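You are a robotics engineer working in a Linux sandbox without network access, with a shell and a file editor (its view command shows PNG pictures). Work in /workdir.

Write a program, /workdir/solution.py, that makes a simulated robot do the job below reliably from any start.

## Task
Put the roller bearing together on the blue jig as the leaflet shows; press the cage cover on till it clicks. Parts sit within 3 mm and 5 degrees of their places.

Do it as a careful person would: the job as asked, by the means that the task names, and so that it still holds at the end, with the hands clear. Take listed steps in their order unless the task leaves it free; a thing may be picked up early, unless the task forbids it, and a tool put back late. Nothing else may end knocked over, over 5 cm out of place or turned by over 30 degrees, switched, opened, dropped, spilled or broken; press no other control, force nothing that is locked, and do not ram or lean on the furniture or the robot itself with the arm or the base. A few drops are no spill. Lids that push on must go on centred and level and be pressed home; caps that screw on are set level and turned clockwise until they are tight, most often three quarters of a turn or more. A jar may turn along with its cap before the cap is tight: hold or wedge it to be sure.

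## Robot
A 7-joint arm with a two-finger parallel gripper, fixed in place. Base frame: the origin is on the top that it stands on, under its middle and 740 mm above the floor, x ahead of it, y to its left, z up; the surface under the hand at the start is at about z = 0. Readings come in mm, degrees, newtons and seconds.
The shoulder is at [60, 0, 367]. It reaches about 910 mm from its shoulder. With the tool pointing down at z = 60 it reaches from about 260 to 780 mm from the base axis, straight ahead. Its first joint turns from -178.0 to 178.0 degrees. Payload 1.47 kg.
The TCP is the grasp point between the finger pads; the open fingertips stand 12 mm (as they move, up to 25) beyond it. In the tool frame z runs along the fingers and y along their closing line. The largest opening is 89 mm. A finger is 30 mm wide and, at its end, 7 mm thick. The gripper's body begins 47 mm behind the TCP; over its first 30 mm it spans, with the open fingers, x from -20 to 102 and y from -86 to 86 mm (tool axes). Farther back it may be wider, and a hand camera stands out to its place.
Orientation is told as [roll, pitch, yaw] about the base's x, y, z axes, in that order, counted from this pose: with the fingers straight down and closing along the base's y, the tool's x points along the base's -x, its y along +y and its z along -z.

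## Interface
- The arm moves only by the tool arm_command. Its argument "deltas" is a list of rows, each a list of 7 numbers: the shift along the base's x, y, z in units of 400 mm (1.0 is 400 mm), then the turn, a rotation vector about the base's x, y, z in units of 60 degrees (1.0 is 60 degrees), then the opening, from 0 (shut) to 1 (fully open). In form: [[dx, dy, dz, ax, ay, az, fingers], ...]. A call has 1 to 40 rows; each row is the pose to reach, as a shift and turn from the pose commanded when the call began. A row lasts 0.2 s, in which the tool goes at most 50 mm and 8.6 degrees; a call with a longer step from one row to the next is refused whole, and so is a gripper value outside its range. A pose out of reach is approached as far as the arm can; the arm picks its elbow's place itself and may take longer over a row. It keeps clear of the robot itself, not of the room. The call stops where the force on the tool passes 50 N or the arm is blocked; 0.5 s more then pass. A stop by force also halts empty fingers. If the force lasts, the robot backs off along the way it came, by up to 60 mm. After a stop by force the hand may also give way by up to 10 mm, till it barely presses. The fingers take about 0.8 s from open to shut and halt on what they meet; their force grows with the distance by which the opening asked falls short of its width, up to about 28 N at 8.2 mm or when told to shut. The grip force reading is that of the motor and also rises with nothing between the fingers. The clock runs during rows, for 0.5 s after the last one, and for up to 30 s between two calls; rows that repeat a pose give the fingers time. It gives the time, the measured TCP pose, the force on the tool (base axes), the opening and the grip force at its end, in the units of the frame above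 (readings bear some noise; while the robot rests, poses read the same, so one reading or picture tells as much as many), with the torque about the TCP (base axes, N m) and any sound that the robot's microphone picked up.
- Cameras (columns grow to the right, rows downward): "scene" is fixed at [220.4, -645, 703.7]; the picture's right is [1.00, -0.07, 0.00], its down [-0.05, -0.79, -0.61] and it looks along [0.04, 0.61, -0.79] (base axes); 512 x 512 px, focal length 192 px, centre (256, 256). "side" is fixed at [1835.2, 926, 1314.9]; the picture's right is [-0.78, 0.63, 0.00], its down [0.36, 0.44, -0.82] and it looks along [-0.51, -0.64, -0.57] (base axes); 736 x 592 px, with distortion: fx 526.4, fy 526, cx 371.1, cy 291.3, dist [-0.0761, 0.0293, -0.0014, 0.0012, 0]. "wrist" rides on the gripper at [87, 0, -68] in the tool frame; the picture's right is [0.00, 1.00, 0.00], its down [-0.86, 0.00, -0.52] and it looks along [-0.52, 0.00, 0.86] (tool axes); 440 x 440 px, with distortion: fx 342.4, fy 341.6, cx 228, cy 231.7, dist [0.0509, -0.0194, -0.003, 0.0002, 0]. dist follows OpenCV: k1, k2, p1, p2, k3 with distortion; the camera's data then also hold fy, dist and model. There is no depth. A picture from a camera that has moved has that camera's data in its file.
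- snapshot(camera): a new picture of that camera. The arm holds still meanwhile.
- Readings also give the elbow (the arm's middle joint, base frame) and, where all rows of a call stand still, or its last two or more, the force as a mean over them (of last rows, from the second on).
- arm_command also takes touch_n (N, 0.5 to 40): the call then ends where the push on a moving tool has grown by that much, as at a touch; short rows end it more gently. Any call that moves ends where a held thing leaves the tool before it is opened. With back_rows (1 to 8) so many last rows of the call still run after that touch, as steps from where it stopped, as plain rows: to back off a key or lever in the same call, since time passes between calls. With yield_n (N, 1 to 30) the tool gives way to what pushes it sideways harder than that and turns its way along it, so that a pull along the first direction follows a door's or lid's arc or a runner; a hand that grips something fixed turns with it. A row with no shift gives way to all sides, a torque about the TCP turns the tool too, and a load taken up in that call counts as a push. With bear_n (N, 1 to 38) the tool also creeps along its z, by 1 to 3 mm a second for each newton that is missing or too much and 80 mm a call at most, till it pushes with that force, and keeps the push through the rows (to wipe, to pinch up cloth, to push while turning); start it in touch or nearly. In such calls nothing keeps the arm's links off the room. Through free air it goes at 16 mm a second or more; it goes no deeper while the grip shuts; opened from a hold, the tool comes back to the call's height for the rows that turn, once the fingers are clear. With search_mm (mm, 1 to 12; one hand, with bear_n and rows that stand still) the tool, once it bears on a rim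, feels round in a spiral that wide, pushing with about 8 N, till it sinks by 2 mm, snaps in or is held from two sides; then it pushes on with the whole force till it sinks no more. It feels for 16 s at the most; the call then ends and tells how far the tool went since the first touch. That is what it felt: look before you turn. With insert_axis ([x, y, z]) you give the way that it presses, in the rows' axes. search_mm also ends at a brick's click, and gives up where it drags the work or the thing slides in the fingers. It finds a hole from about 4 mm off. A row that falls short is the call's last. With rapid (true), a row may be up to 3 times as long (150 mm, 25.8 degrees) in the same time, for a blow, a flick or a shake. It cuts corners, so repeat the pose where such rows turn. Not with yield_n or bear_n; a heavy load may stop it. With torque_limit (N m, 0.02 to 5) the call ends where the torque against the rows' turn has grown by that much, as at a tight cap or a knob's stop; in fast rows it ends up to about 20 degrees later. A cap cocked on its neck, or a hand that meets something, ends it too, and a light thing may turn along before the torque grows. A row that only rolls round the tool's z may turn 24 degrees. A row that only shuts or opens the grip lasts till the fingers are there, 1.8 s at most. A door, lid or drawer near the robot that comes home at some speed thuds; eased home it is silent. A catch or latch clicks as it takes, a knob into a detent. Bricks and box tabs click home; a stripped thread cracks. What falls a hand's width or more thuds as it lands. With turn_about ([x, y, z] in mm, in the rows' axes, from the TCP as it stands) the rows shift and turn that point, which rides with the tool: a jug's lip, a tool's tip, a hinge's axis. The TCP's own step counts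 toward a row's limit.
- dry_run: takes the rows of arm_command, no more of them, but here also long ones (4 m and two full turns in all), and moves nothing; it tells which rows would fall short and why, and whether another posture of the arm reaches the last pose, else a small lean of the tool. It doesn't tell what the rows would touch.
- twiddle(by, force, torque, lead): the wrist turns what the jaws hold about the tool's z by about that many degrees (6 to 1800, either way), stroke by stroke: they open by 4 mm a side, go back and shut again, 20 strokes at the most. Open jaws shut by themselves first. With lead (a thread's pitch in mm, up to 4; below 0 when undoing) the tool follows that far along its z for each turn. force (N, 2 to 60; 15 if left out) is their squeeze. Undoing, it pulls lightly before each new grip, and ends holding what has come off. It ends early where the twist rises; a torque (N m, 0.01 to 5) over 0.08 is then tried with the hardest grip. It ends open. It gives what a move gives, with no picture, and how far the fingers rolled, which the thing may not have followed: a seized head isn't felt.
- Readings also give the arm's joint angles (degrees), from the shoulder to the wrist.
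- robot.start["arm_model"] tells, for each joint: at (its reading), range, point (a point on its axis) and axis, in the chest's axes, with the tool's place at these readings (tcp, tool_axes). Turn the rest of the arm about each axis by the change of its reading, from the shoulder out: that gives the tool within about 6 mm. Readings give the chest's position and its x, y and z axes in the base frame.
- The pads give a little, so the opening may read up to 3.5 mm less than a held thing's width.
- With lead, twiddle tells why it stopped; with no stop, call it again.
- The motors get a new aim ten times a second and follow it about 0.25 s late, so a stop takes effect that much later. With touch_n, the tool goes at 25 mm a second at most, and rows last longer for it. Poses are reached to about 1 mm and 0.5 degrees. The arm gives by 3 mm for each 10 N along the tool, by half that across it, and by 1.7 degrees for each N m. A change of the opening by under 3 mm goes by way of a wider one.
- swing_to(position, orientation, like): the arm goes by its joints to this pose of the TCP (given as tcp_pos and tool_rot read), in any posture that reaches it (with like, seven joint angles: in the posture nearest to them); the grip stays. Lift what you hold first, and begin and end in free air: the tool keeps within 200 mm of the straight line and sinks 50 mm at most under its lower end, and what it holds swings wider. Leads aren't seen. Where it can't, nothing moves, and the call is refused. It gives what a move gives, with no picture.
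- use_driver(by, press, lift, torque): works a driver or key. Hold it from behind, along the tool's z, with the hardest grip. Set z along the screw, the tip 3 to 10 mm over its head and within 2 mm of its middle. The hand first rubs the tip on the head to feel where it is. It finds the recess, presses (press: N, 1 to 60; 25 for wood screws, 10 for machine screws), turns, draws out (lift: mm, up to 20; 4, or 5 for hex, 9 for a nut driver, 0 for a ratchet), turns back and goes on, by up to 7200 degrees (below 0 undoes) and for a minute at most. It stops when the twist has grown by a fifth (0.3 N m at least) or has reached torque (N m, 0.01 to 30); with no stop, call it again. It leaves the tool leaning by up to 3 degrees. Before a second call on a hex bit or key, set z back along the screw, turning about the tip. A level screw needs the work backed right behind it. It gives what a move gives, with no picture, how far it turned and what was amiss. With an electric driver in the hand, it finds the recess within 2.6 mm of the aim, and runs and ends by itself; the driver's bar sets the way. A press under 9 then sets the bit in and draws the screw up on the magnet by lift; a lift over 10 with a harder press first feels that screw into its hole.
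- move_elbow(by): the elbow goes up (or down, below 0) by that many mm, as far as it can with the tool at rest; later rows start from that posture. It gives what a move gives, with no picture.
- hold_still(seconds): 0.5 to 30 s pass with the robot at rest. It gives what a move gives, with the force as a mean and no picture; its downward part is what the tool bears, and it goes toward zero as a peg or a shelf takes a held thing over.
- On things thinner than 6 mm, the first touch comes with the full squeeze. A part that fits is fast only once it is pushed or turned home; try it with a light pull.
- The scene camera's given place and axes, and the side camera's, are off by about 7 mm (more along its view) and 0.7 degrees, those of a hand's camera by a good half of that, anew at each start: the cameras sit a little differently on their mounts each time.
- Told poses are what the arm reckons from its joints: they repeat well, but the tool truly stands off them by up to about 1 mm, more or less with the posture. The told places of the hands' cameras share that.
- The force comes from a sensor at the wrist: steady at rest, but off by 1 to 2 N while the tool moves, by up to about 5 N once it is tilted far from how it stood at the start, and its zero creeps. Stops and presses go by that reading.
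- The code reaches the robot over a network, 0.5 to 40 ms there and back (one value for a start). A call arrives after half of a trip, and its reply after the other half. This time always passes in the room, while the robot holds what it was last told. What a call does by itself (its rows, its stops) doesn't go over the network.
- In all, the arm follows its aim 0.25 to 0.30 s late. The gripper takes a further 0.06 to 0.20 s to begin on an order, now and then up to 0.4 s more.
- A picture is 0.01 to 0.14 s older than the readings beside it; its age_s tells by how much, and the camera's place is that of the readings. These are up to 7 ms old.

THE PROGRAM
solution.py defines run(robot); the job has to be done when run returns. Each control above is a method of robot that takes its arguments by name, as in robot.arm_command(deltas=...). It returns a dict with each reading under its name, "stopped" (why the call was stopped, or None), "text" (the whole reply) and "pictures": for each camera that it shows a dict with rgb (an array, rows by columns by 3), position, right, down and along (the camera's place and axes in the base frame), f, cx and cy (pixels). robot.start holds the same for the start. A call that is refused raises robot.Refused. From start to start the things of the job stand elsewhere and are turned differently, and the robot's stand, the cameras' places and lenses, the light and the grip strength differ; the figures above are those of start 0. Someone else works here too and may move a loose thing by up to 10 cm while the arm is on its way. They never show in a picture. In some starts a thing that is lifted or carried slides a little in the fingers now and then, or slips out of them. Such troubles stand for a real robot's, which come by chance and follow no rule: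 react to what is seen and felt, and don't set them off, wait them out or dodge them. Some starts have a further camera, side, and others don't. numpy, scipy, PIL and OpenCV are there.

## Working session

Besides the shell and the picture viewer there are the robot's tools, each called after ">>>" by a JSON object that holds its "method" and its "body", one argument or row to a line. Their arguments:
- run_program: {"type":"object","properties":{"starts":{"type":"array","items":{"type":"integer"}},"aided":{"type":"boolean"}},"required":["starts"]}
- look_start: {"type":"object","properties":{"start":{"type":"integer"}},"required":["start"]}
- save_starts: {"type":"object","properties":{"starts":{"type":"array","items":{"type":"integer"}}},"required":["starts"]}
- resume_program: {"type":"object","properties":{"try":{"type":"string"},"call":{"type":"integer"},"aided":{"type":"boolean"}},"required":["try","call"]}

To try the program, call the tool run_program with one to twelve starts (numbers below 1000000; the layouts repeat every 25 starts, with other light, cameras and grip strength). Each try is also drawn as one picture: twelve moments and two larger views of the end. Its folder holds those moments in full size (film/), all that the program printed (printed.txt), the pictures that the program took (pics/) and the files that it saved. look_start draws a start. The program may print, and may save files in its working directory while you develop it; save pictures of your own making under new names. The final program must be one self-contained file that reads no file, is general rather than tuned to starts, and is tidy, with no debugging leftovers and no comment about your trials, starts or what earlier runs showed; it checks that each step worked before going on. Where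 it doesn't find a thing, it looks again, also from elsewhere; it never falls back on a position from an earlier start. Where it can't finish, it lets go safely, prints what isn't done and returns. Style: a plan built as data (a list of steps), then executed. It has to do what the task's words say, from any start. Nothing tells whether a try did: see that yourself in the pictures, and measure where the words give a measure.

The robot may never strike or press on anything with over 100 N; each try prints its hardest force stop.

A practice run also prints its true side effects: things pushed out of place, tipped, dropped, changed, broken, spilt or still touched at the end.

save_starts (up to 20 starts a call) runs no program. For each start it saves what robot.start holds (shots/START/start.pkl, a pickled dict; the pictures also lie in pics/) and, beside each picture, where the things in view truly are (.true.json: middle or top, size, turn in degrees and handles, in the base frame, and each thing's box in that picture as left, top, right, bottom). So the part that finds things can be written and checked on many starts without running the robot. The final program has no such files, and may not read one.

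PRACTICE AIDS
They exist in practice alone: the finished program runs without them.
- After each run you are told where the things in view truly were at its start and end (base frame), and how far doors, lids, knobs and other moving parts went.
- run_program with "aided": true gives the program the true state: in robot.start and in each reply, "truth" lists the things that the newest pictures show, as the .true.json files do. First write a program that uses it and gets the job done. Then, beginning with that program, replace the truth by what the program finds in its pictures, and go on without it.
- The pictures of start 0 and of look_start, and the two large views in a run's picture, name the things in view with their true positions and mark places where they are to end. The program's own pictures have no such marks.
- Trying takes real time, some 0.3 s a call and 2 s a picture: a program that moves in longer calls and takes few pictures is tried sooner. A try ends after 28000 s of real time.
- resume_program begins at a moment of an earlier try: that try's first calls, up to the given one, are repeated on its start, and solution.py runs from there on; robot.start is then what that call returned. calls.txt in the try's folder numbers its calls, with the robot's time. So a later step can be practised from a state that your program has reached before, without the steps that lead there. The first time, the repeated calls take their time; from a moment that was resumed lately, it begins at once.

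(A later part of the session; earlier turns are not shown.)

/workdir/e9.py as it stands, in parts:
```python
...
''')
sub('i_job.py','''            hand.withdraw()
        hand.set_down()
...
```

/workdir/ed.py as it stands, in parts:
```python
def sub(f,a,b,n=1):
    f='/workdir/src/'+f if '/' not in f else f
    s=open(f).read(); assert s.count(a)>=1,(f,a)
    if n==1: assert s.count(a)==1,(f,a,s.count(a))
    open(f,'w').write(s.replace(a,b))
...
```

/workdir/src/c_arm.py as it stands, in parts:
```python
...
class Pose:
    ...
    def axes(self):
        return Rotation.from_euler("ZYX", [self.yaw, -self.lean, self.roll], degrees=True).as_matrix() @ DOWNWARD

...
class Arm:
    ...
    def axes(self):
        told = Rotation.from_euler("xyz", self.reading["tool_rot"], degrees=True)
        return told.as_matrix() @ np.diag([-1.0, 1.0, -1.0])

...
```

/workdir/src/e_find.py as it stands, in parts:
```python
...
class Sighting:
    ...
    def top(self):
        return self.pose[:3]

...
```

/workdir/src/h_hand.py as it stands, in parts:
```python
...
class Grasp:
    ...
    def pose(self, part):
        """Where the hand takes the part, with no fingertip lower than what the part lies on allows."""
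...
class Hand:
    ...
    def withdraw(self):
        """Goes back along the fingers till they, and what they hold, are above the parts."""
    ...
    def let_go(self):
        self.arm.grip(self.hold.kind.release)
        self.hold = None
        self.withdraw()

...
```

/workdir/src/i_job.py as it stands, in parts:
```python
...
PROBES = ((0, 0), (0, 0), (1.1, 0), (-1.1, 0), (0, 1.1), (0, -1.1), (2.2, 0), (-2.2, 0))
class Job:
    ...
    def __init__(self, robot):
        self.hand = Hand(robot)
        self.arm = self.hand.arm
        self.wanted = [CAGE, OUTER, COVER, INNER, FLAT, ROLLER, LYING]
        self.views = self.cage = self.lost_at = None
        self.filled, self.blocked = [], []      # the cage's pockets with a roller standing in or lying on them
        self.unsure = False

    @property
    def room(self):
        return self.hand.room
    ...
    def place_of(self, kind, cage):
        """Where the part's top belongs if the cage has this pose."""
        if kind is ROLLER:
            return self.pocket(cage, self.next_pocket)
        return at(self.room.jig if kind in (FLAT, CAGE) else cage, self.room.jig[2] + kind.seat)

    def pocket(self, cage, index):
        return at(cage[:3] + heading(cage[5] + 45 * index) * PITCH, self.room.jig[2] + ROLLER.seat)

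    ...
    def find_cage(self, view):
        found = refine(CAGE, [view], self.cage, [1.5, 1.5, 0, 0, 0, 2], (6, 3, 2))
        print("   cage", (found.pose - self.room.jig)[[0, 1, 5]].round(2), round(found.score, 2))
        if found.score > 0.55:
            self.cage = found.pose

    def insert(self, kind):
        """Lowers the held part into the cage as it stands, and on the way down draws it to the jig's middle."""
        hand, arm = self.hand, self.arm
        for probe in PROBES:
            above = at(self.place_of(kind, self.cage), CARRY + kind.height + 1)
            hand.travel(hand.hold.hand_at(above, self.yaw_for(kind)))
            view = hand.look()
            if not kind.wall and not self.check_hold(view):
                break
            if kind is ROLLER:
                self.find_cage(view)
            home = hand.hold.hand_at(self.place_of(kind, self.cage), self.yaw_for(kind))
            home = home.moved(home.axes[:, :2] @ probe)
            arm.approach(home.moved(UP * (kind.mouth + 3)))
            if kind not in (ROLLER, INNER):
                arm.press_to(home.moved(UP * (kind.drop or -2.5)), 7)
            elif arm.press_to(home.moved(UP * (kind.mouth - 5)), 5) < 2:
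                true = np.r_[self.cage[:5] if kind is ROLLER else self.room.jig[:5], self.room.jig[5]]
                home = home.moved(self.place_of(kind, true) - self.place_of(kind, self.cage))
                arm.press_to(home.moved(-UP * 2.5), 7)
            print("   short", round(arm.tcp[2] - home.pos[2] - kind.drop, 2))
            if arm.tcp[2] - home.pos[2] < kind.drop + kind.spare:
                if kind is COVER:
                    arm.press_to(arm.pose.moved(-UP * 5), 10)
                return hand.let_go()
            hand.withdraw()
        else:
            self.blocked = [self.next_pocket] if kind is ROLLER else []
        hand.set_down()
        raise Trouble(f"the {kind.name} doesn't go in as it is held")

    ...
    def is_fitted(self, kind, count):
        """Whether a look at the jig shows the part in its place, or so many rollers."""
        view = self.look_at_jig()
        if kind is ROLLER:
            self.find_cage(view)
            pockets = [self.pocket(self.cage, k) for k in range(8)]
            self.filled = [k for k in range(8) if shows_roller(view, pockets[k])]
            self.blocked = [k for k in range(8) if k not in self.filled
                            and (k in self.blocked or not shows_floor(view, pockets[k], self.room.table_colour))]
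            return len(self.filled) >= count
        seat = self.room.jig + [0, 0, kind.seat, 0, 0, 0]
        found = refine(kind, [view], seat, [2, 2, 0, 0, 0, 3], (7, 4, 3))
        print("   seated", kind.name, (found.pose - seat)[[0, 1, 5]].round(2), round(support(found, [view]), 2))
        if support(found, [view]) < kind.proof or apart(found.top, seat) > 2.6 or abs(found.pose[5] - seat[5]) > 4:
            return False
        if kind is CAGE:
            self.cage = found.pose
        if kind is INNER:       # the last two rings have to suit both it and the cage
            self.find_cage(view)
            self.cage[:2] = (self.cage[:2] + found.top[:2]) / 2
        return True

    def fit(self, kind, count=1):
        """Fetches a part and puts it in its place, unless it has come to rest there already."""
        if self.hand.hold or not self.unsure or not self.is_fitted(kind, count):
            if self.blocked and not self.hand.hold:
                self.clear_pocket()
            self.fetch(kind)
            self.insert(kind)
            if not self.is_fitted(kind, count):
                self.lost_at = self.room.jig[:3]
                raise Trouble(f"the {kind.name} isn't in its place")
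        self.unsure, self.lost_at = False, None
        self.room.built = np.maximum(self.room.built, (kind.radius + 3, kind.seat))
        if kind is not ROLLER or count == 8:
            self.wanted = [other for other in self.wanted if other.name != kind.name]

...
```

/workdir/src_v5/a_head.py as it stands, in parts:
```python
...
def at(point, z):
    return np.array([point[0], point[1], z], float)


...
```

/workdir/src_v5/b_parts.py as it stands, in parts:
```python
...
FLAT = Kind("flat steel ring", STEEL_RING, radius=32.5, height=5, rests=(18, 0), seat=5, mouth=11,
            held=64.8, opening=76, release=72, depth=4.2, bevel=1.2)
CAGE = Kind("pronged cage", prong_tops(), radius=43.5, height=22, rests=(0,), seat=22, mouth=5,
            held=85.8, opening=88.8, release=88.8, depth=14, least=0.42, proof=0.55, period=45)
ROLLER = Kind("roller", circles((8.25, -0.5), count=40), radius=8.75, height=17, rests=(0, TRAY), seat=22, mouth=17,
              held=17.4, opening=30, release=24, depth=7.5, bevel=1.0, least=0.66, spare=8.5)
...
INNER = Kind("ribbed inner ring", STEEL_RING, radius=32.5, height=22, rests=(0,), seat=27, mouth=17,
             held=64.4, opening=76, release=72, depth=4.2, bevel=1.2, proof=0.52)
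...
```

```bash
cd /workdir; cat src/g_room.py
```

```text
# --------------------------------------------------------------------------- the room

MAP_STEP = 5.0
MAP = grid([330.0, 0.0, 0.0], 900, MAP_STEP)
BOLT = np.array([57.0, 57.0, -4.0])     # the top of one of the jig's four, from its disc
BASE_PLATE = np.array([[-137.0, -128.0, 70.0], [137.0, 213.0, 100.0]])
TILTS = ((0, 0), (14, 0), (0, 14), (-14, 0), (0, -14))
LEAFLET_WIDTH, LEAFLET_DEPTH, LEAFLET_HEIGHT, LEAFLET_SLOPE = 420.0, 193.0, 265.0, np.tan(np.radians(30))


def map_cell(points):
    cell = np.rint((points[..., :2] - MAP[0, 0, :2]) / MAP_STEP).astype(int).clip(0, len(MAP) - 1)
    return cell[..., 1], cell[..., 0]


def plate_gap(points):
    """How far points are from the plate that the robot stands on."""
    return np.linalg.norm(points - np.clip(points, *BASE_PLATE), axis=-1)


def ring_gap(points, top, radius, wall=12.0):
    """How far points are from a ring that stands on the table, at the least."""
    out = np.linalg.norm(points[..., :2] - top[:2], axis=-1)
    return np.maximum(np.abs(out - radius + wall / 2) - wall / 2, points[..., 2] - top[2])


class Room:
    """What is known of the table: the jig, the leaflet, the bare places and the loose parts."""

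    def __init__(self, jig, table_colour):
        self.jig, self.table_colour = jig, table_colour
        self.built = np.array([20.0, POST])     # radius and height of what stands on the disc
        self.parts, self.missed = [], []
        self.front = self.facing = self.space = self.clutter = None

    @property
    def table(self):
        return self.jig[2] - DISC

    def on_jig(self, points):
        """Points in the frame of the jig's disc."""
        return (points - self.jig[:3]) @ turn(z=self.jig[5])

    def floor(self, point):
        """The height of the jig's disc, its plate or the table under a point."""
        on_plate = np.abs(self.on_jig(point)[:2]).max() < 70
        return self.table + (DISC if apart(point, self.jig) < 58 else PLATE * on_plate)

    def level_under(self, roller, view):
        """The height of what a roller rests on; the blue all round it tells the tray from the table."""
        floor = self.floor(roller.top)
        image, shown = view.on_plane(at(roller.top, floor + TRAY / 2) + circles((12, 0), (14, 0))[None, :, :3])
        blue = np.sum(shown * (image[..., 2] - self.table_colour[1] > BLUE[1] / 2)) / max(shown.sum(), 1)
        return floor + TRAY * (floor == self.table and blue > 0.52)

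    def map(self, views):
        bare, seen = np.zeros((2, *MAP.shape[:2]), np.float32)
        for view in views:
            image, shown = view.on_plane(MAP)
            shown *= np.linalg.norm(MAP - view.pos, axis=2) < 700
            bare = np.maximum(bare, shown * likeness(image[..., 1:] - self.table_colour, TABLE))
            seen = np.maximum(seen, shown)
        self.space = cv2.distanceTransform(np.uint8(bare > 0.5), cv2.DIST_L2, 5) * MAP_STEP
        self.clutter = cv2.GaussianBlur(np.float32(bare <= 0.5), (0, 0), 1.6)
        self.find_leaflet(seen * (plate_gap(MAP + UP * 85) > 30) * np.where(bare > 0.5, -1, 1))

    def find_leaflet(self, covered):
        """The middle of its lower edge and the way it faces: covered behind, bare in front and beside."""
        half = LEAFLET_WIDTH / 2
        patches = [(0.3, (-120, -5), (-half + 5, half - 5)), (0.2, (-20, -3), (-half + 5, half - 5)),
                   (-0.3, (3, 20), (-half, half)),
                   (-0.1, (-40, 0), (half + 4, half + 25)), (-0.1, (-40, 0), (-half - 25, -half - 4))]
        around = grid([0, 0, 0], 280, MAP_STEP)
        best = 0.0
        for yaw in np.arange(0, 360, 1.5):
            ahead, along = np.moveaxis(around @ turn(z=yaw), -1, 0)[:2]
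            masks = [(w, (a[0] <= ahead) & (ahead <= a[1]) & (b[0] <= along) & (along <= b[1])) for w, a, b in patches]
            kernel = sum(w * mask / mask.sum() for w, mask in masks)
            score = cv2.filter2D(np.float32(covered), -1, kernel, borderType=cv2.BORDER_CONSTANT)
            score *= (self.jig[:3] - MAP) @ heading(yaw) > 100
            if score.max() > best:
                best, self.front, self.facing = score.max(), MAP.reshape(-1, 3)[score.argmax()], yaw
        if best < 0.6:
            raise Trouble("the leaflet's stand isn't to be seen")

    def leaflet_gap(self, points):
        """How far points are from the leaflet's stand, at the least."""
        ahead, along, z = np.moveaxis((points - self.front) @ turn(z=self.facing), -1, 0)
        return np.max([(ahead + z * LEAFLET_SLOPE) / np.hypot(1, LEAFLET_SLOPE), -ahead - LEAFLET_DEPTH,
                       np.abs(along) - LEAFLET_WIDTH / 2, z - LEAFLET_HEIGHT], 0)

    def jig_gap(self, points):
        local = self.on_jig(points)
        local[..., :2] = np.abs(local[..., :2])
        return np.min([np.maximum(local[..., :2].max(-1) - 70, local[..., 2] + 10), ring_gap(local, BOLT, 7),
                       *(ring_gap(local, UP * z, radius, 2 * radius) for radius, z in ((58, 0), self.built))], 0)

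    def tall_gap(self, pose, opening):
        """The room that hand and arm have from the leaflet and the robot's plate, and the body from low things."""
        body = pose.carry(BODY)
        hand = np.vstack([pose.fingers(opening), body])
        return min(self.leaflet_gap(hand).min(), plate_gap(hand).min(), body[:, 2].min() - 14,
                   self.leaflet_gap(pose.forearm()).min() - 52)

    def low_gap(self, points, but=None):
        """The room that points have from the jig and the loose parts."""
        return min([self.jig_gap(points).min()] + [ring_gap(points, part.top, part.kind.radius).min()
                                                   for part in self.parts if part is not but])

    def shows(self, view, point, radius=0.0):
        """Whether all round a point is in the picture, with neither leaflet nor plate in the way."""
        ray = np.linspace(view.pos, point, 80)
        return (view.sees(view.project(point + circles((radius, 0), count=8)[:, :3])).all()
                and self.leaflet_gap(ray).min() > 4 and plate_gap(ray).min() > 1)

    def spot(self, kind, view, centre, half, level_known=False):
        """The sightings of a kind of part, but for the jig's bolts, which look like rollers."""
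        def is_bolt(part):
            point = view.meets(part.top, self.jig[2] + BOLT[2])
            return kind in ROLLERS and apart(np.abs(self.on_jig(point)), BOLT) < 11

        return [part for part in spot(kind, view, centre, half, self.table_colour, level_known) if not is_bolt(part)]

    def take_stock(self, views, kinds):
        """Brings the list of loose parts up to date for all that the pictures show."""
        self.parts = [part for part in self.parts
                      if not any(self.shows(view, part.top, part.kind.radius) for view in views)]
        for kind in kinds:
            seen = [part for view in views for centre, half in self.search_areas(kind, view)
                    for part in self.spot(kind, view, centre + UP * kind.height, half) if self.shows(view, part.top)]
            for part in sorted(seen, key=lambda part: -part.score):
                if self.is_new(part):
                    self.parts.append(part)

    def search_areas(self, kind, view):
        """The levels on which a picture may show a part, as squares; a roller may have fallen on the jig."""
        if kind not in ROLLERS:
            return [(view.aim(self.table + rest), 280) for rest in kind.rests]
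        ledges = [(at(self.jig, self.table + level), 80) for level in (PLATE, DISC) if self.shows(view, self.jig[:3])]
        return [(view.aim(self.table + np.mean(kind.rests)), 280)] + ledges

    def is_new(self, part):
        """Whether a sighting is neither a listed part nor a fitted one."""
        kind, foot = part.kind, part.top - UP * part.kind.height
        if kind in ROLLERS:
            return (abs(foot[2] - self.floor(foot)) < 5 and apart(foot, self.jig) > CAGE.radius + 6
                    and all(ring_gap(at(foot, 0), other.top, other.kind.radius) > 6 for other in self.parts))
        return (self.jig_gap(at(foot, 0)) > 0.4 * kind.radius - 2
                and all(other.kind is not kind and apart(foot, other.top) > kind.radius + other.kind.radius - 8
                        for other in self.parts))

    def leaning_poses(self, kind):
        """Rough poses of a ring that leans on what stands on the jig."""
        rise = (DISC + self.built[1]) / 2
        for yaw, out in product(range(0, 360, 15), np.array([0.95, 1.3, 1.65]) * kind.radius):
            foot = self.jig[:3] + heading(yaw) * (out + 0.8 * kind.radius)
            top = at(self.jig[:3] + heading(yaw) * out, self.floor(foot) + rise + 0.85 * kind.height)
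            yield np.r_[top, heading(yaw + 90)[:2] * np.degrees(np.arcsin(rise / kind.radius)), 0]

    def find_askew(self, kind, views, place):
        """Lists a ring that lies near a place, be it tilted or on top of something."""
        def fitted(poses, count):
            rings = []
            for pose in poses:
                showing = [view for view in views if self.shows(view, pose[:3], kind.radius)]
                if len(showing) > 1:
                    ring = refine_freely(kind, showing, pose, (9, 5, 3))
                    rings.append(replace(ring, score=support(ring, showing)))
            return sorted(filter(is_possible, rings), key=lambda ring: -ring.score)[:count]

        def is_possible(ring):
            foot, _ = placed(circles((kind.radius - 3, -kind.height), count=16), ring.pose)
            return (all(point[2] > self.floor(point) - 7 for point in foot)
                    and all(apart(ring.top, other.top) > 12 for other in others))

        def rocked(rings):
            return [ring.pose + [0, 0, 0, *tilt, 0] for ring in rings for tilt in TILTS]

        others = [part for part in self.parts if part.kind is not kind]
        hints = [hint.pose for view in views for hint in spot_askew(kind, view, at(place, self.table))[:8]]
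        if kind in (COVER, OUTER) and apart(place, self.jig) < 150:
            hints += self.leaning_poses(kind)
        best = fitted(rocked(fitted(hints, 8)), 1)
        print("   askew", kind.name, [(ring.pose.round(1).tolist(), round(ring.score, 2)) for ring in best])
        rivals = [part.score for part in self.parts if part.kind is kind]
        if best and best[0].score > max([kind.least - 0.08, *rivals]):
            self.parts = others + best

    def doubts(self, part):
        """How often the hand has failed to get a part at this place."""
        return sum(apart(place, part.top) < 15 for place in self.missed)

    def free_places(self, radius, near):
        """Bare places on the table with room for a part and the fingers, nearest first."""
        places = MAP[::4, ::4][self.space[::4, ::4] > radius + 22]
        out = np.linalg.norm((places - SHOULDER)[:, :2], axis=1)
        places = places[(out > 320) & (out < 620) & (self.leaflet_gap(places) > radius + 60)]
        places = sorted(places, key=lambda place: apart(place, near) + apart(place, self.jig))
        return [place for place in places if self.low_gap(place[None]) > radius + 30]
```

```bash
cd /workdir; cat src/h_hand.py; cat src/dev.py; cat ed.py tb.sh sh.sh
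```

```text
# --------------------------------------------------------------------------- taking and carrying

SURVEY = [outward(angle * way, radius, 350, lean) for radius, lean, way in ((420, 20, 1), (300, 3, -1), (600, 31, 1))
          for angle in range(-90, 91, 30)]
LEANS = (0, 10, -10, 18, -18, 26, -26, 34, 42, 50, 58)
LOOK, HOVER = 105.0, 24.0       # how far back from a grasp the hand takes its two looks


@dataclass
class Hold:
    """How a part sits in the fingers: its middle and its axes, in the tool's frame."""
    kind: Kind
    middle: np.ndarray
    axes: np.ndarray

    @classmethod
    def of(cls, part, tcp, axes):
        own = turn(*part.pose[3:5]) @ turn(z=part.pose[5])
        return cls(part.kind, (part.top - own[:, 2] * part.kind.height / 2 - tcp) @ axes, axes.T @ own)

    def part_pose(self, tcp, axes):
        own = axes @ self.axes
        tilt = np.degrees(np.cross(UP, own[:, 2]))[:2]
        top = tcp + axes @ self.middle + own[:, 2] * self.kind.height / 2
        return np.r_[top, tilt, bearing(turn(*tilt).T @ own[:, 0])]

    @property
    def lean(self):
        """The hand's lean at which the part stands upright, or near enough to settle so."""
        level = float(np.degrees(np.arctan2(self.axes[0, 2], -self.axes[2, 2])))
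        return standing_lean(level) if self.kind is LYING and abs(self.axes[1, 0]) < 0.7 else level

    @property
    def is_level(self):
        """Whether the part is upright when the fingers point down."""
        return self.kind is not LYING and -self.axes[2, 2] > np.cos(np.radians(4))

    @property
    def shape(self):
        radius, half = self.kind.radius, self.kind.height / 2
        return self.middle + circles((radius, half), (radius, -half), count=16)[:, :3] @ self.axes.T

    def hand_at(self, top, yaw):
        """The hand's pose that brings the part's top to this point."""
        return Pose(top - UP * self.kind.height / 2 - Pose(top, yaw, self.lean).axes @ self.middle, yaw, self.lean)

    def hand_over(self, place, yaw, lean):
        """The hand's pose at which the part, or a fingertip, touches the table at this place."""
        pose = Pose(place - Pose(place, yaw, lean).axes @ self.middle, yaw, lean)
        lowest = np.vstack([pose.carry(self.shape), pose.fingers(self.kind.held)])[:, 2].min()
        return pose.moved(UP * (place[2] - lowest))


def standing_lean(lean):
    """The lean that comes nearest to standing up a roller that was taken lying, at this lean."""
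    return 54 if lean < 18 else -18


@dataclass
class Grasp:
    """A way to take a part: the hand's twist and lean in the part's frame, the wall it takes and how deep."""
    twist: float
    lean: float
    side: int
    depth: float
    price: float        # for the handling that it leaves to do

    def pose(self, part):
        """Where the hand takes the part, with no fingertip lower than what the part lies on allows."""
        kind, yaw = part.kind, part.pose[5] + self.twist
        axes = Pose(part.top, yaw, self.lean).axes
        pad = part.top - UP * self.depth / 2 + self.side * kind.wall * axes[:, 1]
        pose = Pose(pad - axes[:, 2] * (tip_length(kind.held) - self.depth / 2), yaw, self.lean)
        foot = part.top[2] - kind.height
        on_rails = kind in (FLAT, COVER) and 14 < foot < 21 and not part.tilt
        too_low = foot + (-9 if on_rails else 0.7) - pose.fingers(kind.held)[:, 2].min()
        if self.lean and too_low > 0:
            pose = pose.moved(UP * too_low + heading(yaw) * np.clip(too_low / np.tan(np.radians(self.lean)), -9, 9))
        return pose.tilted(part.pose[3:5], part.top)


def grasps(kind, doubts):
    """The ways to take a part. A lying roller is stood up by its barrel, or else moved clear by its end faces."""
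    for lean in LEANS:
        price = 30 * (lean != 0) + 0.5 * abs(lean)
        if kind is LYING:
            for twist in (0, 180):
                yield Grasp(twist, lean, 0, kind.depth, 2 * (90 - abs(standing_lean(lean) - lean)) + 100 * doubts)
                yield Grasp(twist + 90, lean, 0, 6.7, 150 + price)
        else:
            twists = range(0, 360, kind.period if kind.period and not lean else 15)
            for twist, side in product(twists, (1, -1) if kind.wall else (0,)):
                yield Grasp(twist, lean, side, kind.depth, price)


class Hand:
    """The arm with its camera: looks, finds its way, and takes up and sets down loose parts."""

    def __init__(self, robot):
        self.robot, self.arm = robot, Arm(robot)
        self.mount, self.offsets = np.zeros(6), []
        self.room = self.hold = None
        self.chance = np.random.default_rng(0)

    def look(self):
        reply = self.robot.snapshot(camera="wrist")
        picture = reply["pictures"]["wrist"]
        self.offsets.append(picture["position"] - self.arm.tcp - self.arm.axes @ CAMERA_ON_TOOL)
        return View(picture, np.mean(self.offsets, 0), self.arm.width, self.mount)

    def overview(self):
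        """Pictures of all the table within reach, from high above it."""
        if self.room and self.room.facing is not None:
            self.travel(outward(azimuth(self.arm.tcp), 400, 420))
        else:
            self.arm.move(self.arm.pose.at_least(420), 20)
        views = []
        for pose in SURVEY:
            try:
                self.arm.swing(pose)
            except self.robot.Refused:
                continue
            if self.arm.opening < WIDEST:
                self.arm.grip(WIDEST)
            views.append(self.look())
        self.arm.swing(outward(azimuth(self.room.jig[:3]) if self.room else 0, 400, 350))
        return views

    def is_clear(self, pose):
        low = pose.fingers(self.arm.width)
        if self.hold:
            low = np.vstack([low, pose.carry(self.hold.shape)])
        return (self.room.tall_gap(pose, self.arm.width) > 6 and self.room.low_gap(low) > 1
                and self.room.leaflet_gap(low).min() > 6 and plate_gap(low).min() > 6)

    def way_to(self, goal):
        """The lowest clear way to a pose above the parts that the arm can follow, or None."""
        start = self.arm.pose
        for z, radius in product((0, 150, 230, 350), (None, 430, 320)):
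            stops = [start.at_least(z), goal.at_least(z)]
            if radius:
                stops[1:1] = [Pose(outward(azimuth(stop.pos), radius, stop.pos[2]).pos, stop.yaw, stop.lean)
                              for stop in stops]
            stops = [start, *stops, goal]
            way = [pose for a, b in zip(stops, stops[1:]) if a.differs(b) for pose in between(a, b, 36)] or [goal]
            if all(self.is_clear(pose) for pose in way[:-1]) and self.arm.can_follow(way):
                return way
        return None

    def unwind(self):
        """Swings the arm back into its plain posture, high above the table."""
        here = self.arm.pose
        high = outward(azimuth(here.pos), 400, 350)
        way = self.way_to(high) or self.way_to(replace(high, yaw=here.yaw)) or self.way_to(here.at_least(350))
        if way:
            self.arm.follow(way)
            self.arm.swing(high)

    def travel(self, goal):
        way = self.way_to(goal)
        if not way:
            self.unwind()
            way = self.way_to(goal)
        if not way:
            raise Trouble("there is no clear way for the hand")
        self.arm.follow(way)

    def withdraw(self):
        """Goes back along the fingers till they, and what they hold, are above the parts."""
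        pose = self.arm.pose
        low = pose.fingers(self.arm.width) if not self.hold else pose.carry(self.hold.shape)
        missing = CARRY - low[:, 2].min()
        if missing > 1:
            raised = pose.moved(UP * min(missing, 12))
            clear = raised.back((missing - min(missing, 12)) / -pose.axes[2, 2])
            self.arm.follow(between(pose, raised, 6) + between(raised, clear, 14))

    def best_pose(self, poses, prices, opening, part=None):
        """Which of the poses near the table the arm reaches at the least price, twist and crowding, or None."""
        def cost(pose):
            tall = min(self.room.tall_gap(pose.back(distance), opening) for distance in (0, 35, 70, LOOK))
            tips = pose.fingers(opening)
            low = min(self.room.low_gap(tips, part), self.room.low_gap(pose.carry(BODY)) - 5)
            crowding = self.room.clutter[map_cell(tips[tips[:, 2] < tips[:, 2].min() + 15])].mean()
            folded = np.linalg.norm(pose.wrist - SHOULDER) < 200
            return (1000 * (tall < 7) + 2 * max(0, 28 - tall)
                    + 200 * (low < 0) + 12 * max(0, 5 - low) + 0.5 * max(0, 20 - low) + 25 * crowding
                    + 0.06 * abs(pose.spin) + 3 * folded * max(0, abs(pose.spin) - 20))

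        ranked = sorted((cost(pose) + prices[index], index) for index, pose in enumerate(poses)
                        if pose.in_reach and pose.back(LOOK).in_reach)
        for price, index in ranked[:60]:
            pose = poses[index]
            over = Pose(outward(azimuth(pose.pos), 430, 200).pos, pose.yaw, pose.lean)
            if price < 1000 and self.arm.can_follow(between(self.arm.pose, over, 90) + [pose.back(LOOK), pose]):
                return index
        return None

    def choose_grasp(self, part, doubts):
        """The best way to take a part; after failures, other ones get their turn."""
        options = list(grasps(part.kind, doubts))
        prices = [grasp.price + self.chance.uniform(0, 60 * doubts) for grasp in options]
        index = self.best_pose([grasp.pose(part) for grasp in options], prices, part.kind.opening, part)
        if index is None:
            raise Trouble(f"the hand can't get at the {part.kind.name}")
        return options[index]

    def locate(self, part, view):
        """Finds a part again near its known place, in a picture from above it; tells whether it is there."""
        kinds = ROLLERS if part.kind in ROLLERS else [part.kind]
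        seen = [replace(part, pose=part.pose.copy())] if part.tilt else [
            other for kind in kinds for other in self.room.spot(kind, view, part.top, 25, level_known=True)]
        if not seen:
            return False
        guess = min(seen, key=lambda other: apart(other.top, part.top) - 60 * other.score)
        period = guess.kind.period
        guess.pose[5] = part.pose[5] + (wrap(guess.pose[5] - part.pose[5], period) if period else 0)
        found = refine(guess.kind, [view], guess.pose, [3, 3, *[2 * bool(part.tilt)] * 3, 3])
        if found.kind in ROLLERS:
            found.pose[:3] = view.meets(found.top, self.room.level_under(found, view) + found.kind.height)
        if found.score > 0.5:
            part.pose, part.kind = found.pose, found.kind
        return found.score > 0.5

    def pin_down(self, part, far, near):
        """Fixes a part's pose from two looks; if it is known what the part lies on, the nearer one tells where."""
        kind = part.kind
        if kind is ROLLER:
            found = refine(kind, [near], part.pose, [3, 3, 0, 0, 0, 0], (10, 4, 3))
        else:
            found = refine_freely(kind, [far, near], part.pose)
            tops = self.room.table + kind.height + np.array(kind.rests)
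            z = tops[np.abs(tops + 0.5 - found.top[2]).argmin()]
            if not found.tilt and abs(z - found.top[2]) < 3 and abs(self.arm.pose.lean) < 20:
                level = np.r_[near.meets(found.top, z), found.pose[3:]]
                found = refine(kind, [near], level, [1, 1, 0, 0, 0, 2], (3, 3))
            elif support(found, [far]) < kind.proof:
                return False
        print("   pin", kind.name, (found.pose - part.pose)[:3].round(1), found.pose[2:5].round(1), round(support(found, [near]), 2))
        if support(found, [near]) < 0.33:
            return False
        part.pose = found.pose
        return True

    def take(self, part, doubts):
        """Looks at a part, grasps it and lifts it; tells whether it was there."""
        arm = self.arm
        arm.grip(part.kind.opening)
        for _ in range(3):
            known, grasp = replace(part), self.choose_grasp(part, doubts)
            self.travel(grasp.pose(part).back(LOOK))
            far = self.look()
            if not self.locate(part, far):
                return False
            if part.kind is known.kind and apart(known.top, part.top) < 8 and abs(part.pose[5] - known.pose[5]) < 15:
                break
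        kind = part.kind
        arm.move(grasp.pose(part).back(HOVER + grasp.depth / 2), 25)
        if kind is not LYING and not self.pin_down(part, far, self.look()):
            return False
        arm.approach(grasp.pose(part).back(grasp.depth + 3))
        if arm.press_to(grasp.pose(part)) > 0.4 * grasp.depth:
            raise Trouble(f"a finger met something on its way round the {kind.name}")
        arm.grip(0)
        if abs(arm.width - kind.held) > (1.5 if kind in ROLLERS else 2.5):
            raise Trouble(f"the fingers didn't close on the {kind.name}")
        self.room.parts.remove(part)
        self.hold = Hold.of(part, arm.tcp, arm.axes)
        self.hold.middle[1] = -grasp.side * kind.wall
        self.withdraw()
        return True

    def let_go(self):
        self.arm.grip(self.hold.kind.release)
        self.hold = None
        self.withdraw()

    def set_down(self):
        """Stands the held part on a free place within easy reach; if need be, on its edge, to settle from there."""
        hold, arm = self.hold, self.arm
        kind = ROLLER if hold.kind is LYING else hold.kind
        for share, place in product((1, 0.8, 0.4), self.room.free_places(kind.radius, arm.tcp)[:60:4]):
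            poses = [hold.hand_over(at(place, self.room.table), yaw, share * hold.lean) for yaw in range(0, 360, 20)]
            cramped = [max(0, 340 - np.linalg.norm(pose.wrist - SHOULDER)) for pose in poses]
            index = self.best_pose(poses, cramped, kind.release)
            if index is None:
                continue
            self.travel(poses[index].moved(UP * (CARRY + 5)))
            arm.move(poses[index].moved(UP * 22), 12)
            if arm.press_to(poses[index].moved(-UP * 6)) < 15:
                top, yaw = at(place, self.room.table + kind.height), hold.part_pose(arm.tcp, arm.axes)[5]
                self.room.parts.append(Sighting(np.r_[top, 0, 0, yaw], 1.0, kind))
                return self.let_go()
            self.withdraw()
        raise Trouble(f"there is no free place for the {kind.name}")


# ---- development wrapper (not part of the final program) ----
import pickle as _pk, time as _time, traceback as _tb
_real_run = run
_INJECT = dict(ring=0.0, roller=0.0, again=0.0, near=1.0, salt=3)
_J = []
_init = Job.__init__
def _init2(self, robot):
    _init(self, robot); _J.append(self)
Job.__init__ = _init2
class _Spy:
    def __init__(s, robot):
        s._r = robot; s.start = robot.start; s.Refused = robot.Refused; s._n = 0; s._last = robot.start; s._calls = 0
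        s._rng = np.random.default_rng([_INJECT['salt'], int(sum(p['rgb'].sum() for p in robot.start['pictures'].values())), int(robot.start['t'])])
        s._plan = None; s._done = set(); s._watch = None
    def _command(s, **kw):
        rows = kw['deltas']; job = _J[-1] if _J else None
        if job and job.hand.hold and rows[0][6] == 0:
            kind = job.hand.hold.kind
            if s._plan is None:
                key = (kind.name, len(job.filled))
                p = _INJECT['again'] if key in s._done else _INJECT['roller' if kind in ROLLERS else 'ring']
                if kind.name in _INJECT: p = _INJECT[kind.name] * (key not in s._done)
                s._plan = ('no', 0)
                if s._rng.random() < p:
                    s._plan = ('near', s._rng.choice([12, 25, 50, 80]) * s._rng.uniform(0.5, 1)) if s._rng.random() < _INJECT['near'] else ('time', s._last['t'] + s._rng.uniform(1.0, 3.6))
                if job.hand.hold.is_level or s._plan[0] == 'time': s._done.add(key)
            k = None
            if s._plan[0] == 'time' and s._last['t'] + 0.2 * len(rows) + 0.5 > s._plan[1]:
                k = int(np.clip((s._plan[1] - s._last['t']) / 0.2, 0, len(rows) - 1))
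            if s._plan[0] == 'near':
                seat = job.hand.hold.hand_at(job.place_of(kind if kind is not LYING else ROLLER, job.cage), job.yaw_for(kind if kind is not LYING else ROLLER)).pos
                near = [i for i, r in enumerate(rows) if apart(job.arm.aim + np.array(r[:3]) * 400, seat) < s._plan[1] + 0.3]
                k = near[0] + (s._plan[1] < 1) if near else None
            if k is not None and 'touch_n' not in kw:
                wide = min(1.0, (s._last['grip_width'] + 12) / WIDEST)
                rows = rows + rows[-1:] * 4
                new = rows[:k] + [r[:6] + [wide] for r in rows[k:k + 2] + rows[k + 1:k + 2] * 2]
                s._r.arm_command(deltas=new); s._calls += 1
                r = dict(s._r.arm_command(deltas=[[0, 0, 0, 0, 0, 0, 0]])); r['stopped'] = 'injected'
                print('   inject', kind.name, s._plan[0], round(s._plan[1], 1), 'at', (np.array(r['tcp_pos']) - job.room.jig[:3]).round(), 'w', r['grip_width'])
                s._plan = ('no', 0); s._watch = kind.name.split()[-1] if kind in ROLLERS or kind is COVER else kind.name
                return r
        elif not (job and job.hand.hold):
            s._plan = None
        return s._r.arm_command(**kw)
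    def __getattr__(s, name):
        f = s._command if name == 'arm_command' else getattr(s._r, name)
        def call(**kw):
            r = f(**kw); s._calls += 1
            if name == 'snapshot':
                s._n += 1
                _pk.dump({'pic': r['pictures'][kw['camera']], 'last': {k: v for k, v in s._last.items() if k not in ('pictures', 'truth', 'arm_model')}, 'truth': r.get('truth')}, open(f'snap_{s._n}.pkl', 'wb'))
                print(f'  #{s._calls} snap {s._n}')
                if s._watch and r.get('truth'):
                    jig = _J[-1].room.jig
                    ts = [t for t in r['truth'] if s._watch in t['name'] and (s._watch != 'roller' or t['tilt'] or apart(t['centre'], jig) < 100 and not (abs(apart(t['centre'], jig) - 37.5) < 2.5 and t['centre'][2] < 38))]
                    if ts: print('   inject truth', [((np.array(t['centre']) - [*jig[:2], 0]).round().tolist(), t['tilt']) for t in ts]); s._watch = None
            elif name == 'dry_run':
                print(f'  #{s._calls} dry', r['text'].replace('\n', ' | ')[:160])
            else:
                s._last = r
                extra = {k: v for k, v in r.items() if k in ('heard', 'mean force') or 'reach' in k}
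                opts = {k: v for k, v in kw.items() if k not in ('deltas', 'position', 'orientation', 'like')}
                print(f'  #{s._calls} {name[:5]} {len(kw.get("deltas", []))} {opts or ""} t{r["t"]} {r["tcp_pos"]} {r["tool_rot"]} F{r["ft_force"]} w{r["grip_width"]} g{r["grip_force"]} J{[round(x) for x in r["joint angles"]]} {(r["stopped"] or "")[:70]} {extra or ""}'.replace(', ', ' '))
            return r
        return call
def run(robot):
    t = _time.process_time()
    try:
        (_body if '_body' in globals() else _real_run)(_Spy(robot))
    except Exception:
        print('EXCEPTION', _tb.format_exc())
    print('cpu', round(_time.process_time() - t, 1))
    print("\n" * 3000)
def sub(f,a,b,n=1):
    f='/workdir/src/'+f if '/' not in f else f
    s=open(f).read(); assert s.count(a)>=1,(f,a)
    if n==1: assert s.count(a)==1,(f,a,s.count(a))
    open(f,'w').write(s.replace(a,b))
def cut(f,a,b,new):
    """replace from the start of a up to (not including) b"""
    f='/workdir/src/'+f if '/' not in f else f
    s=open(f).read(); i=s.index(a); j=s.index(b,i) if b else len(s)
    open(f,'w').write(s[:i]+new+s[j:])
#!/bin/bash
# tb.sh prefix : troubles only
for d in runs/$1_*; do echo "-- $(basename $d)"; grep -v '^$' $d/printed.txt | awk '/^  #[0-9]+ snap/{s=$3} /^  #/{c=$1;next} /^==/{next} /^   slid|^   short [2-9]|^   short [0-9][0-9]|^   inject|^   askew/{print "   [" c " s" s "]" $0;next} /^   /{next} /^cpu|^The bearing/{next} {print "   [" c " s" s "] " $0}' | cut -c1-${2:-150}; done
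#!/bin/bash
# sh.sh run from to : log between call numbers
grep -v '^$' runs/$1/printed.txt | awk -v a=$2 -v b=$3 '/^  #/{n=substr($1,2)+0} n>=a && n<=b' | grep -v 'dry every' | sed -e "s/{'mean force.*//" -e 's/stopped in row/STOP/' -e 's/: the force on the tool changed.*/ touch/' -e 's/arm_c //' | cut -c1-${4:-170}
```

```bash
cd /workdir; cp -r src src_v6; cat > e10.py <<'EOF'
from ed import *
sub('i_job.py','''        self.unsure = False

    @property
    def room''','''        self.unsure, self.jams = False, 0

    @property
    def room''')
sub('i_job.py','''        """Where the part's top belongs if the cage has this pose."""
        if kind is ROLLER:
            return self.pocket(cage, self.next_pocket)
        return at(self.room.jig if kind in (FLAT, CAGE) else cage, self.room.jig[2] + kind.seat)
''','''        """Where the part's top belongs if the cage has this pose; the later rings have to suit both cage and post."""
        if kind is ROLLER:
            return self.pocket(cage, self.next_pocket)
        jig = self.room.jig
        return at(jig if kind in (FLAT, CAGE) else jig + 0.6 * (cage - jig), jig[2] + kind.seat)
''')
sub('i_job.py','''        for probe in PROBES:
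''','''        for _ in PROBES:
''')
sub('i_job.py','''home.axes[:, :2] @ probe)''','''home.axes[:, :2] @ PROBES[self.jams % len(PROBES)])''')
sub('i_job.py','''                return hand.let_go()
            hand.withdraw()
''','''                return hand.let_go()
            self.jams += 1
            hand.withdraw()
''')
sub('i_job.py','''        if kind is INNER:       # the last two rings have to suit both it and the cage
            self.find_cage(view)
            self.cage[:2] = (self.cage[:2] + found.top[:2]) / 2
''','''        if kind is INNER:
            self.cage[:2] = found.top[:2]
''')
sub('i_job.py','''        self.unsure, self.lost_at = False, None
''','''        self.unsure, self.lost_at, self.jams = False, None, 0
''')
EOF
python e10.py; ./mk.sh; ./sh.sh 036_436 185 200 220 2>/dev/null || ls runs | tail
```

```text
1543 solution.py
```

```bash
cd /workdir; ls runs | tail -12; d=$(ls runs | grep '^036_436'); echo $d; ./sh.sh $d 185 202 260
```

```text
035_start434
035_start446
036_start426
036_start429
036_start432
036_start435
036_start436
036_start437
036_start438
036_start439
036_start440
036_start441
grep: runs/185/printed.txt: No such file or directory
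```

```bash
cd /workdir; ./sh.sh 036_start436 180 204 300
```

```text
  #180 12  t228.6 [597.0 148.2 94.2] [0.2 0.3 -89.7] F[-0.5 0.1 -0.2] w17.7 g27.5 J[-6 39 23 107 -24 38 -60]  
  #181 snap 51
   hold roller [-0.35 -0.11 -0.  ] 0.95
   cage [1.29 0.02 0.64] 0.83
  #182 4  t230.0 [597.2 148.6 82.2] [0.2 0.3 -89.3] F[-0.5 0.4 -0.7] w17.7 g27.8 J[-6 41 23 106 -24 37 -59]  
  #183 4 {'touch_n': 5} t231.4 [596.9 149.0 74.5] [0.2 0.3 -89.3] F[-0.4 0.0 -0.3] w17.7 g27.8 J[-6 42 22 106 -25 36 -59]  
  #184 7 {'touch_n': 7} t233.3 [596.9 149.0 62.0] [-0.3 0.2 -89.2] F[-3.3 -0.8 4.1] w17.7 g27.5 J[-5 44 22 105 -25 36 -59]  
   short -0.1
  #185 1  t234.9 [596.8 149.0 62.0] [-0.3 0.2 -89.2] F[-0.5 0.1 0.0] w23.9 g0.0 J[-5 44 22 105 -25 36 -59]  
  #186 4  t236.3 [596.8 149.2 82.7] [-0.3 0.2 -89.2] F[-0.7 0.1 -0.1] w23.9 g0.1 J[-6 41 23 106 -24 38 -60]  
  #188 4  t237.7 [559.5 108.6 157.3] [0.0 0.2 -88.4] F[-0.4 0.1 -0.1] w23.9 g0.0 J[-15 25 28 118 -17 41 -67]  
  #189 snap 52
   cage [0.94 0.31 1.02] 0.89
== stand roller 3 in a pocket
  #190 1  t238.7 [559.5 108.8 157.3] [0.0 -0.3 -88.4] F[-0.3 0.1 0.0] w29.9 g0.1 J[-15 25 28 118 -18 41 -67]  
  #193 14  t242.9 [264.8 7.0 141.7] [0.0 -0.1 179.8] F[-0.4 -0.1 -0.2] w29.9 g0.0 J[-12 -34 24 181 24 33 -12]  
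  #194 snap 53
  #195 5  t243.8 [265.1 7.2 128.4] [0.0 -0.2 180.0] F[-0.6 0.2 0.1] w29.9 g0.1 J[-12 -28 24 181 25 27 -13]  {'out of reach approached as far as the arm can': "row 1 (row 1: the arm would meet the robot's body; short by 6.0 mm and 0.0 degrees)"}
stand roller 3 in a pocket: the arm stopped on its way: out of reach
  #197 9  t246.2 [519.2 137.5 156.8] [-0.1 -0.1 -165.5] F[-0.4 0.1 0.0] w29.9 g0.0 J[-15 20 32 126 -17 38 14]  
  #198 snap 54
   cage [0.91 0.17 0.9 ] 0.87
  #200 7  t248.3 [442.4 114.7 349.5] [0.1 0.0 -163.4] F[-0.5 -0.1 -0.2] w29.9 g0.2 J[-21 -18 34 128 10 67 -9]  
  #201 swing 0  t249.8 [443.8 114.9 349.7] [0.2 0.1 -163.4] F[-0.7 0.1 -0.3] w29.9 g0.1 J[16 -14 1 128 0 66 0]  
  #202 1  t250.6 [443.8 115.0 349.8] [0.1 0.1 -163.4] F[-0.5 -0.1 0.0] w29.9 g0.1 J[16 -14 1 128 0 66 0]  
```

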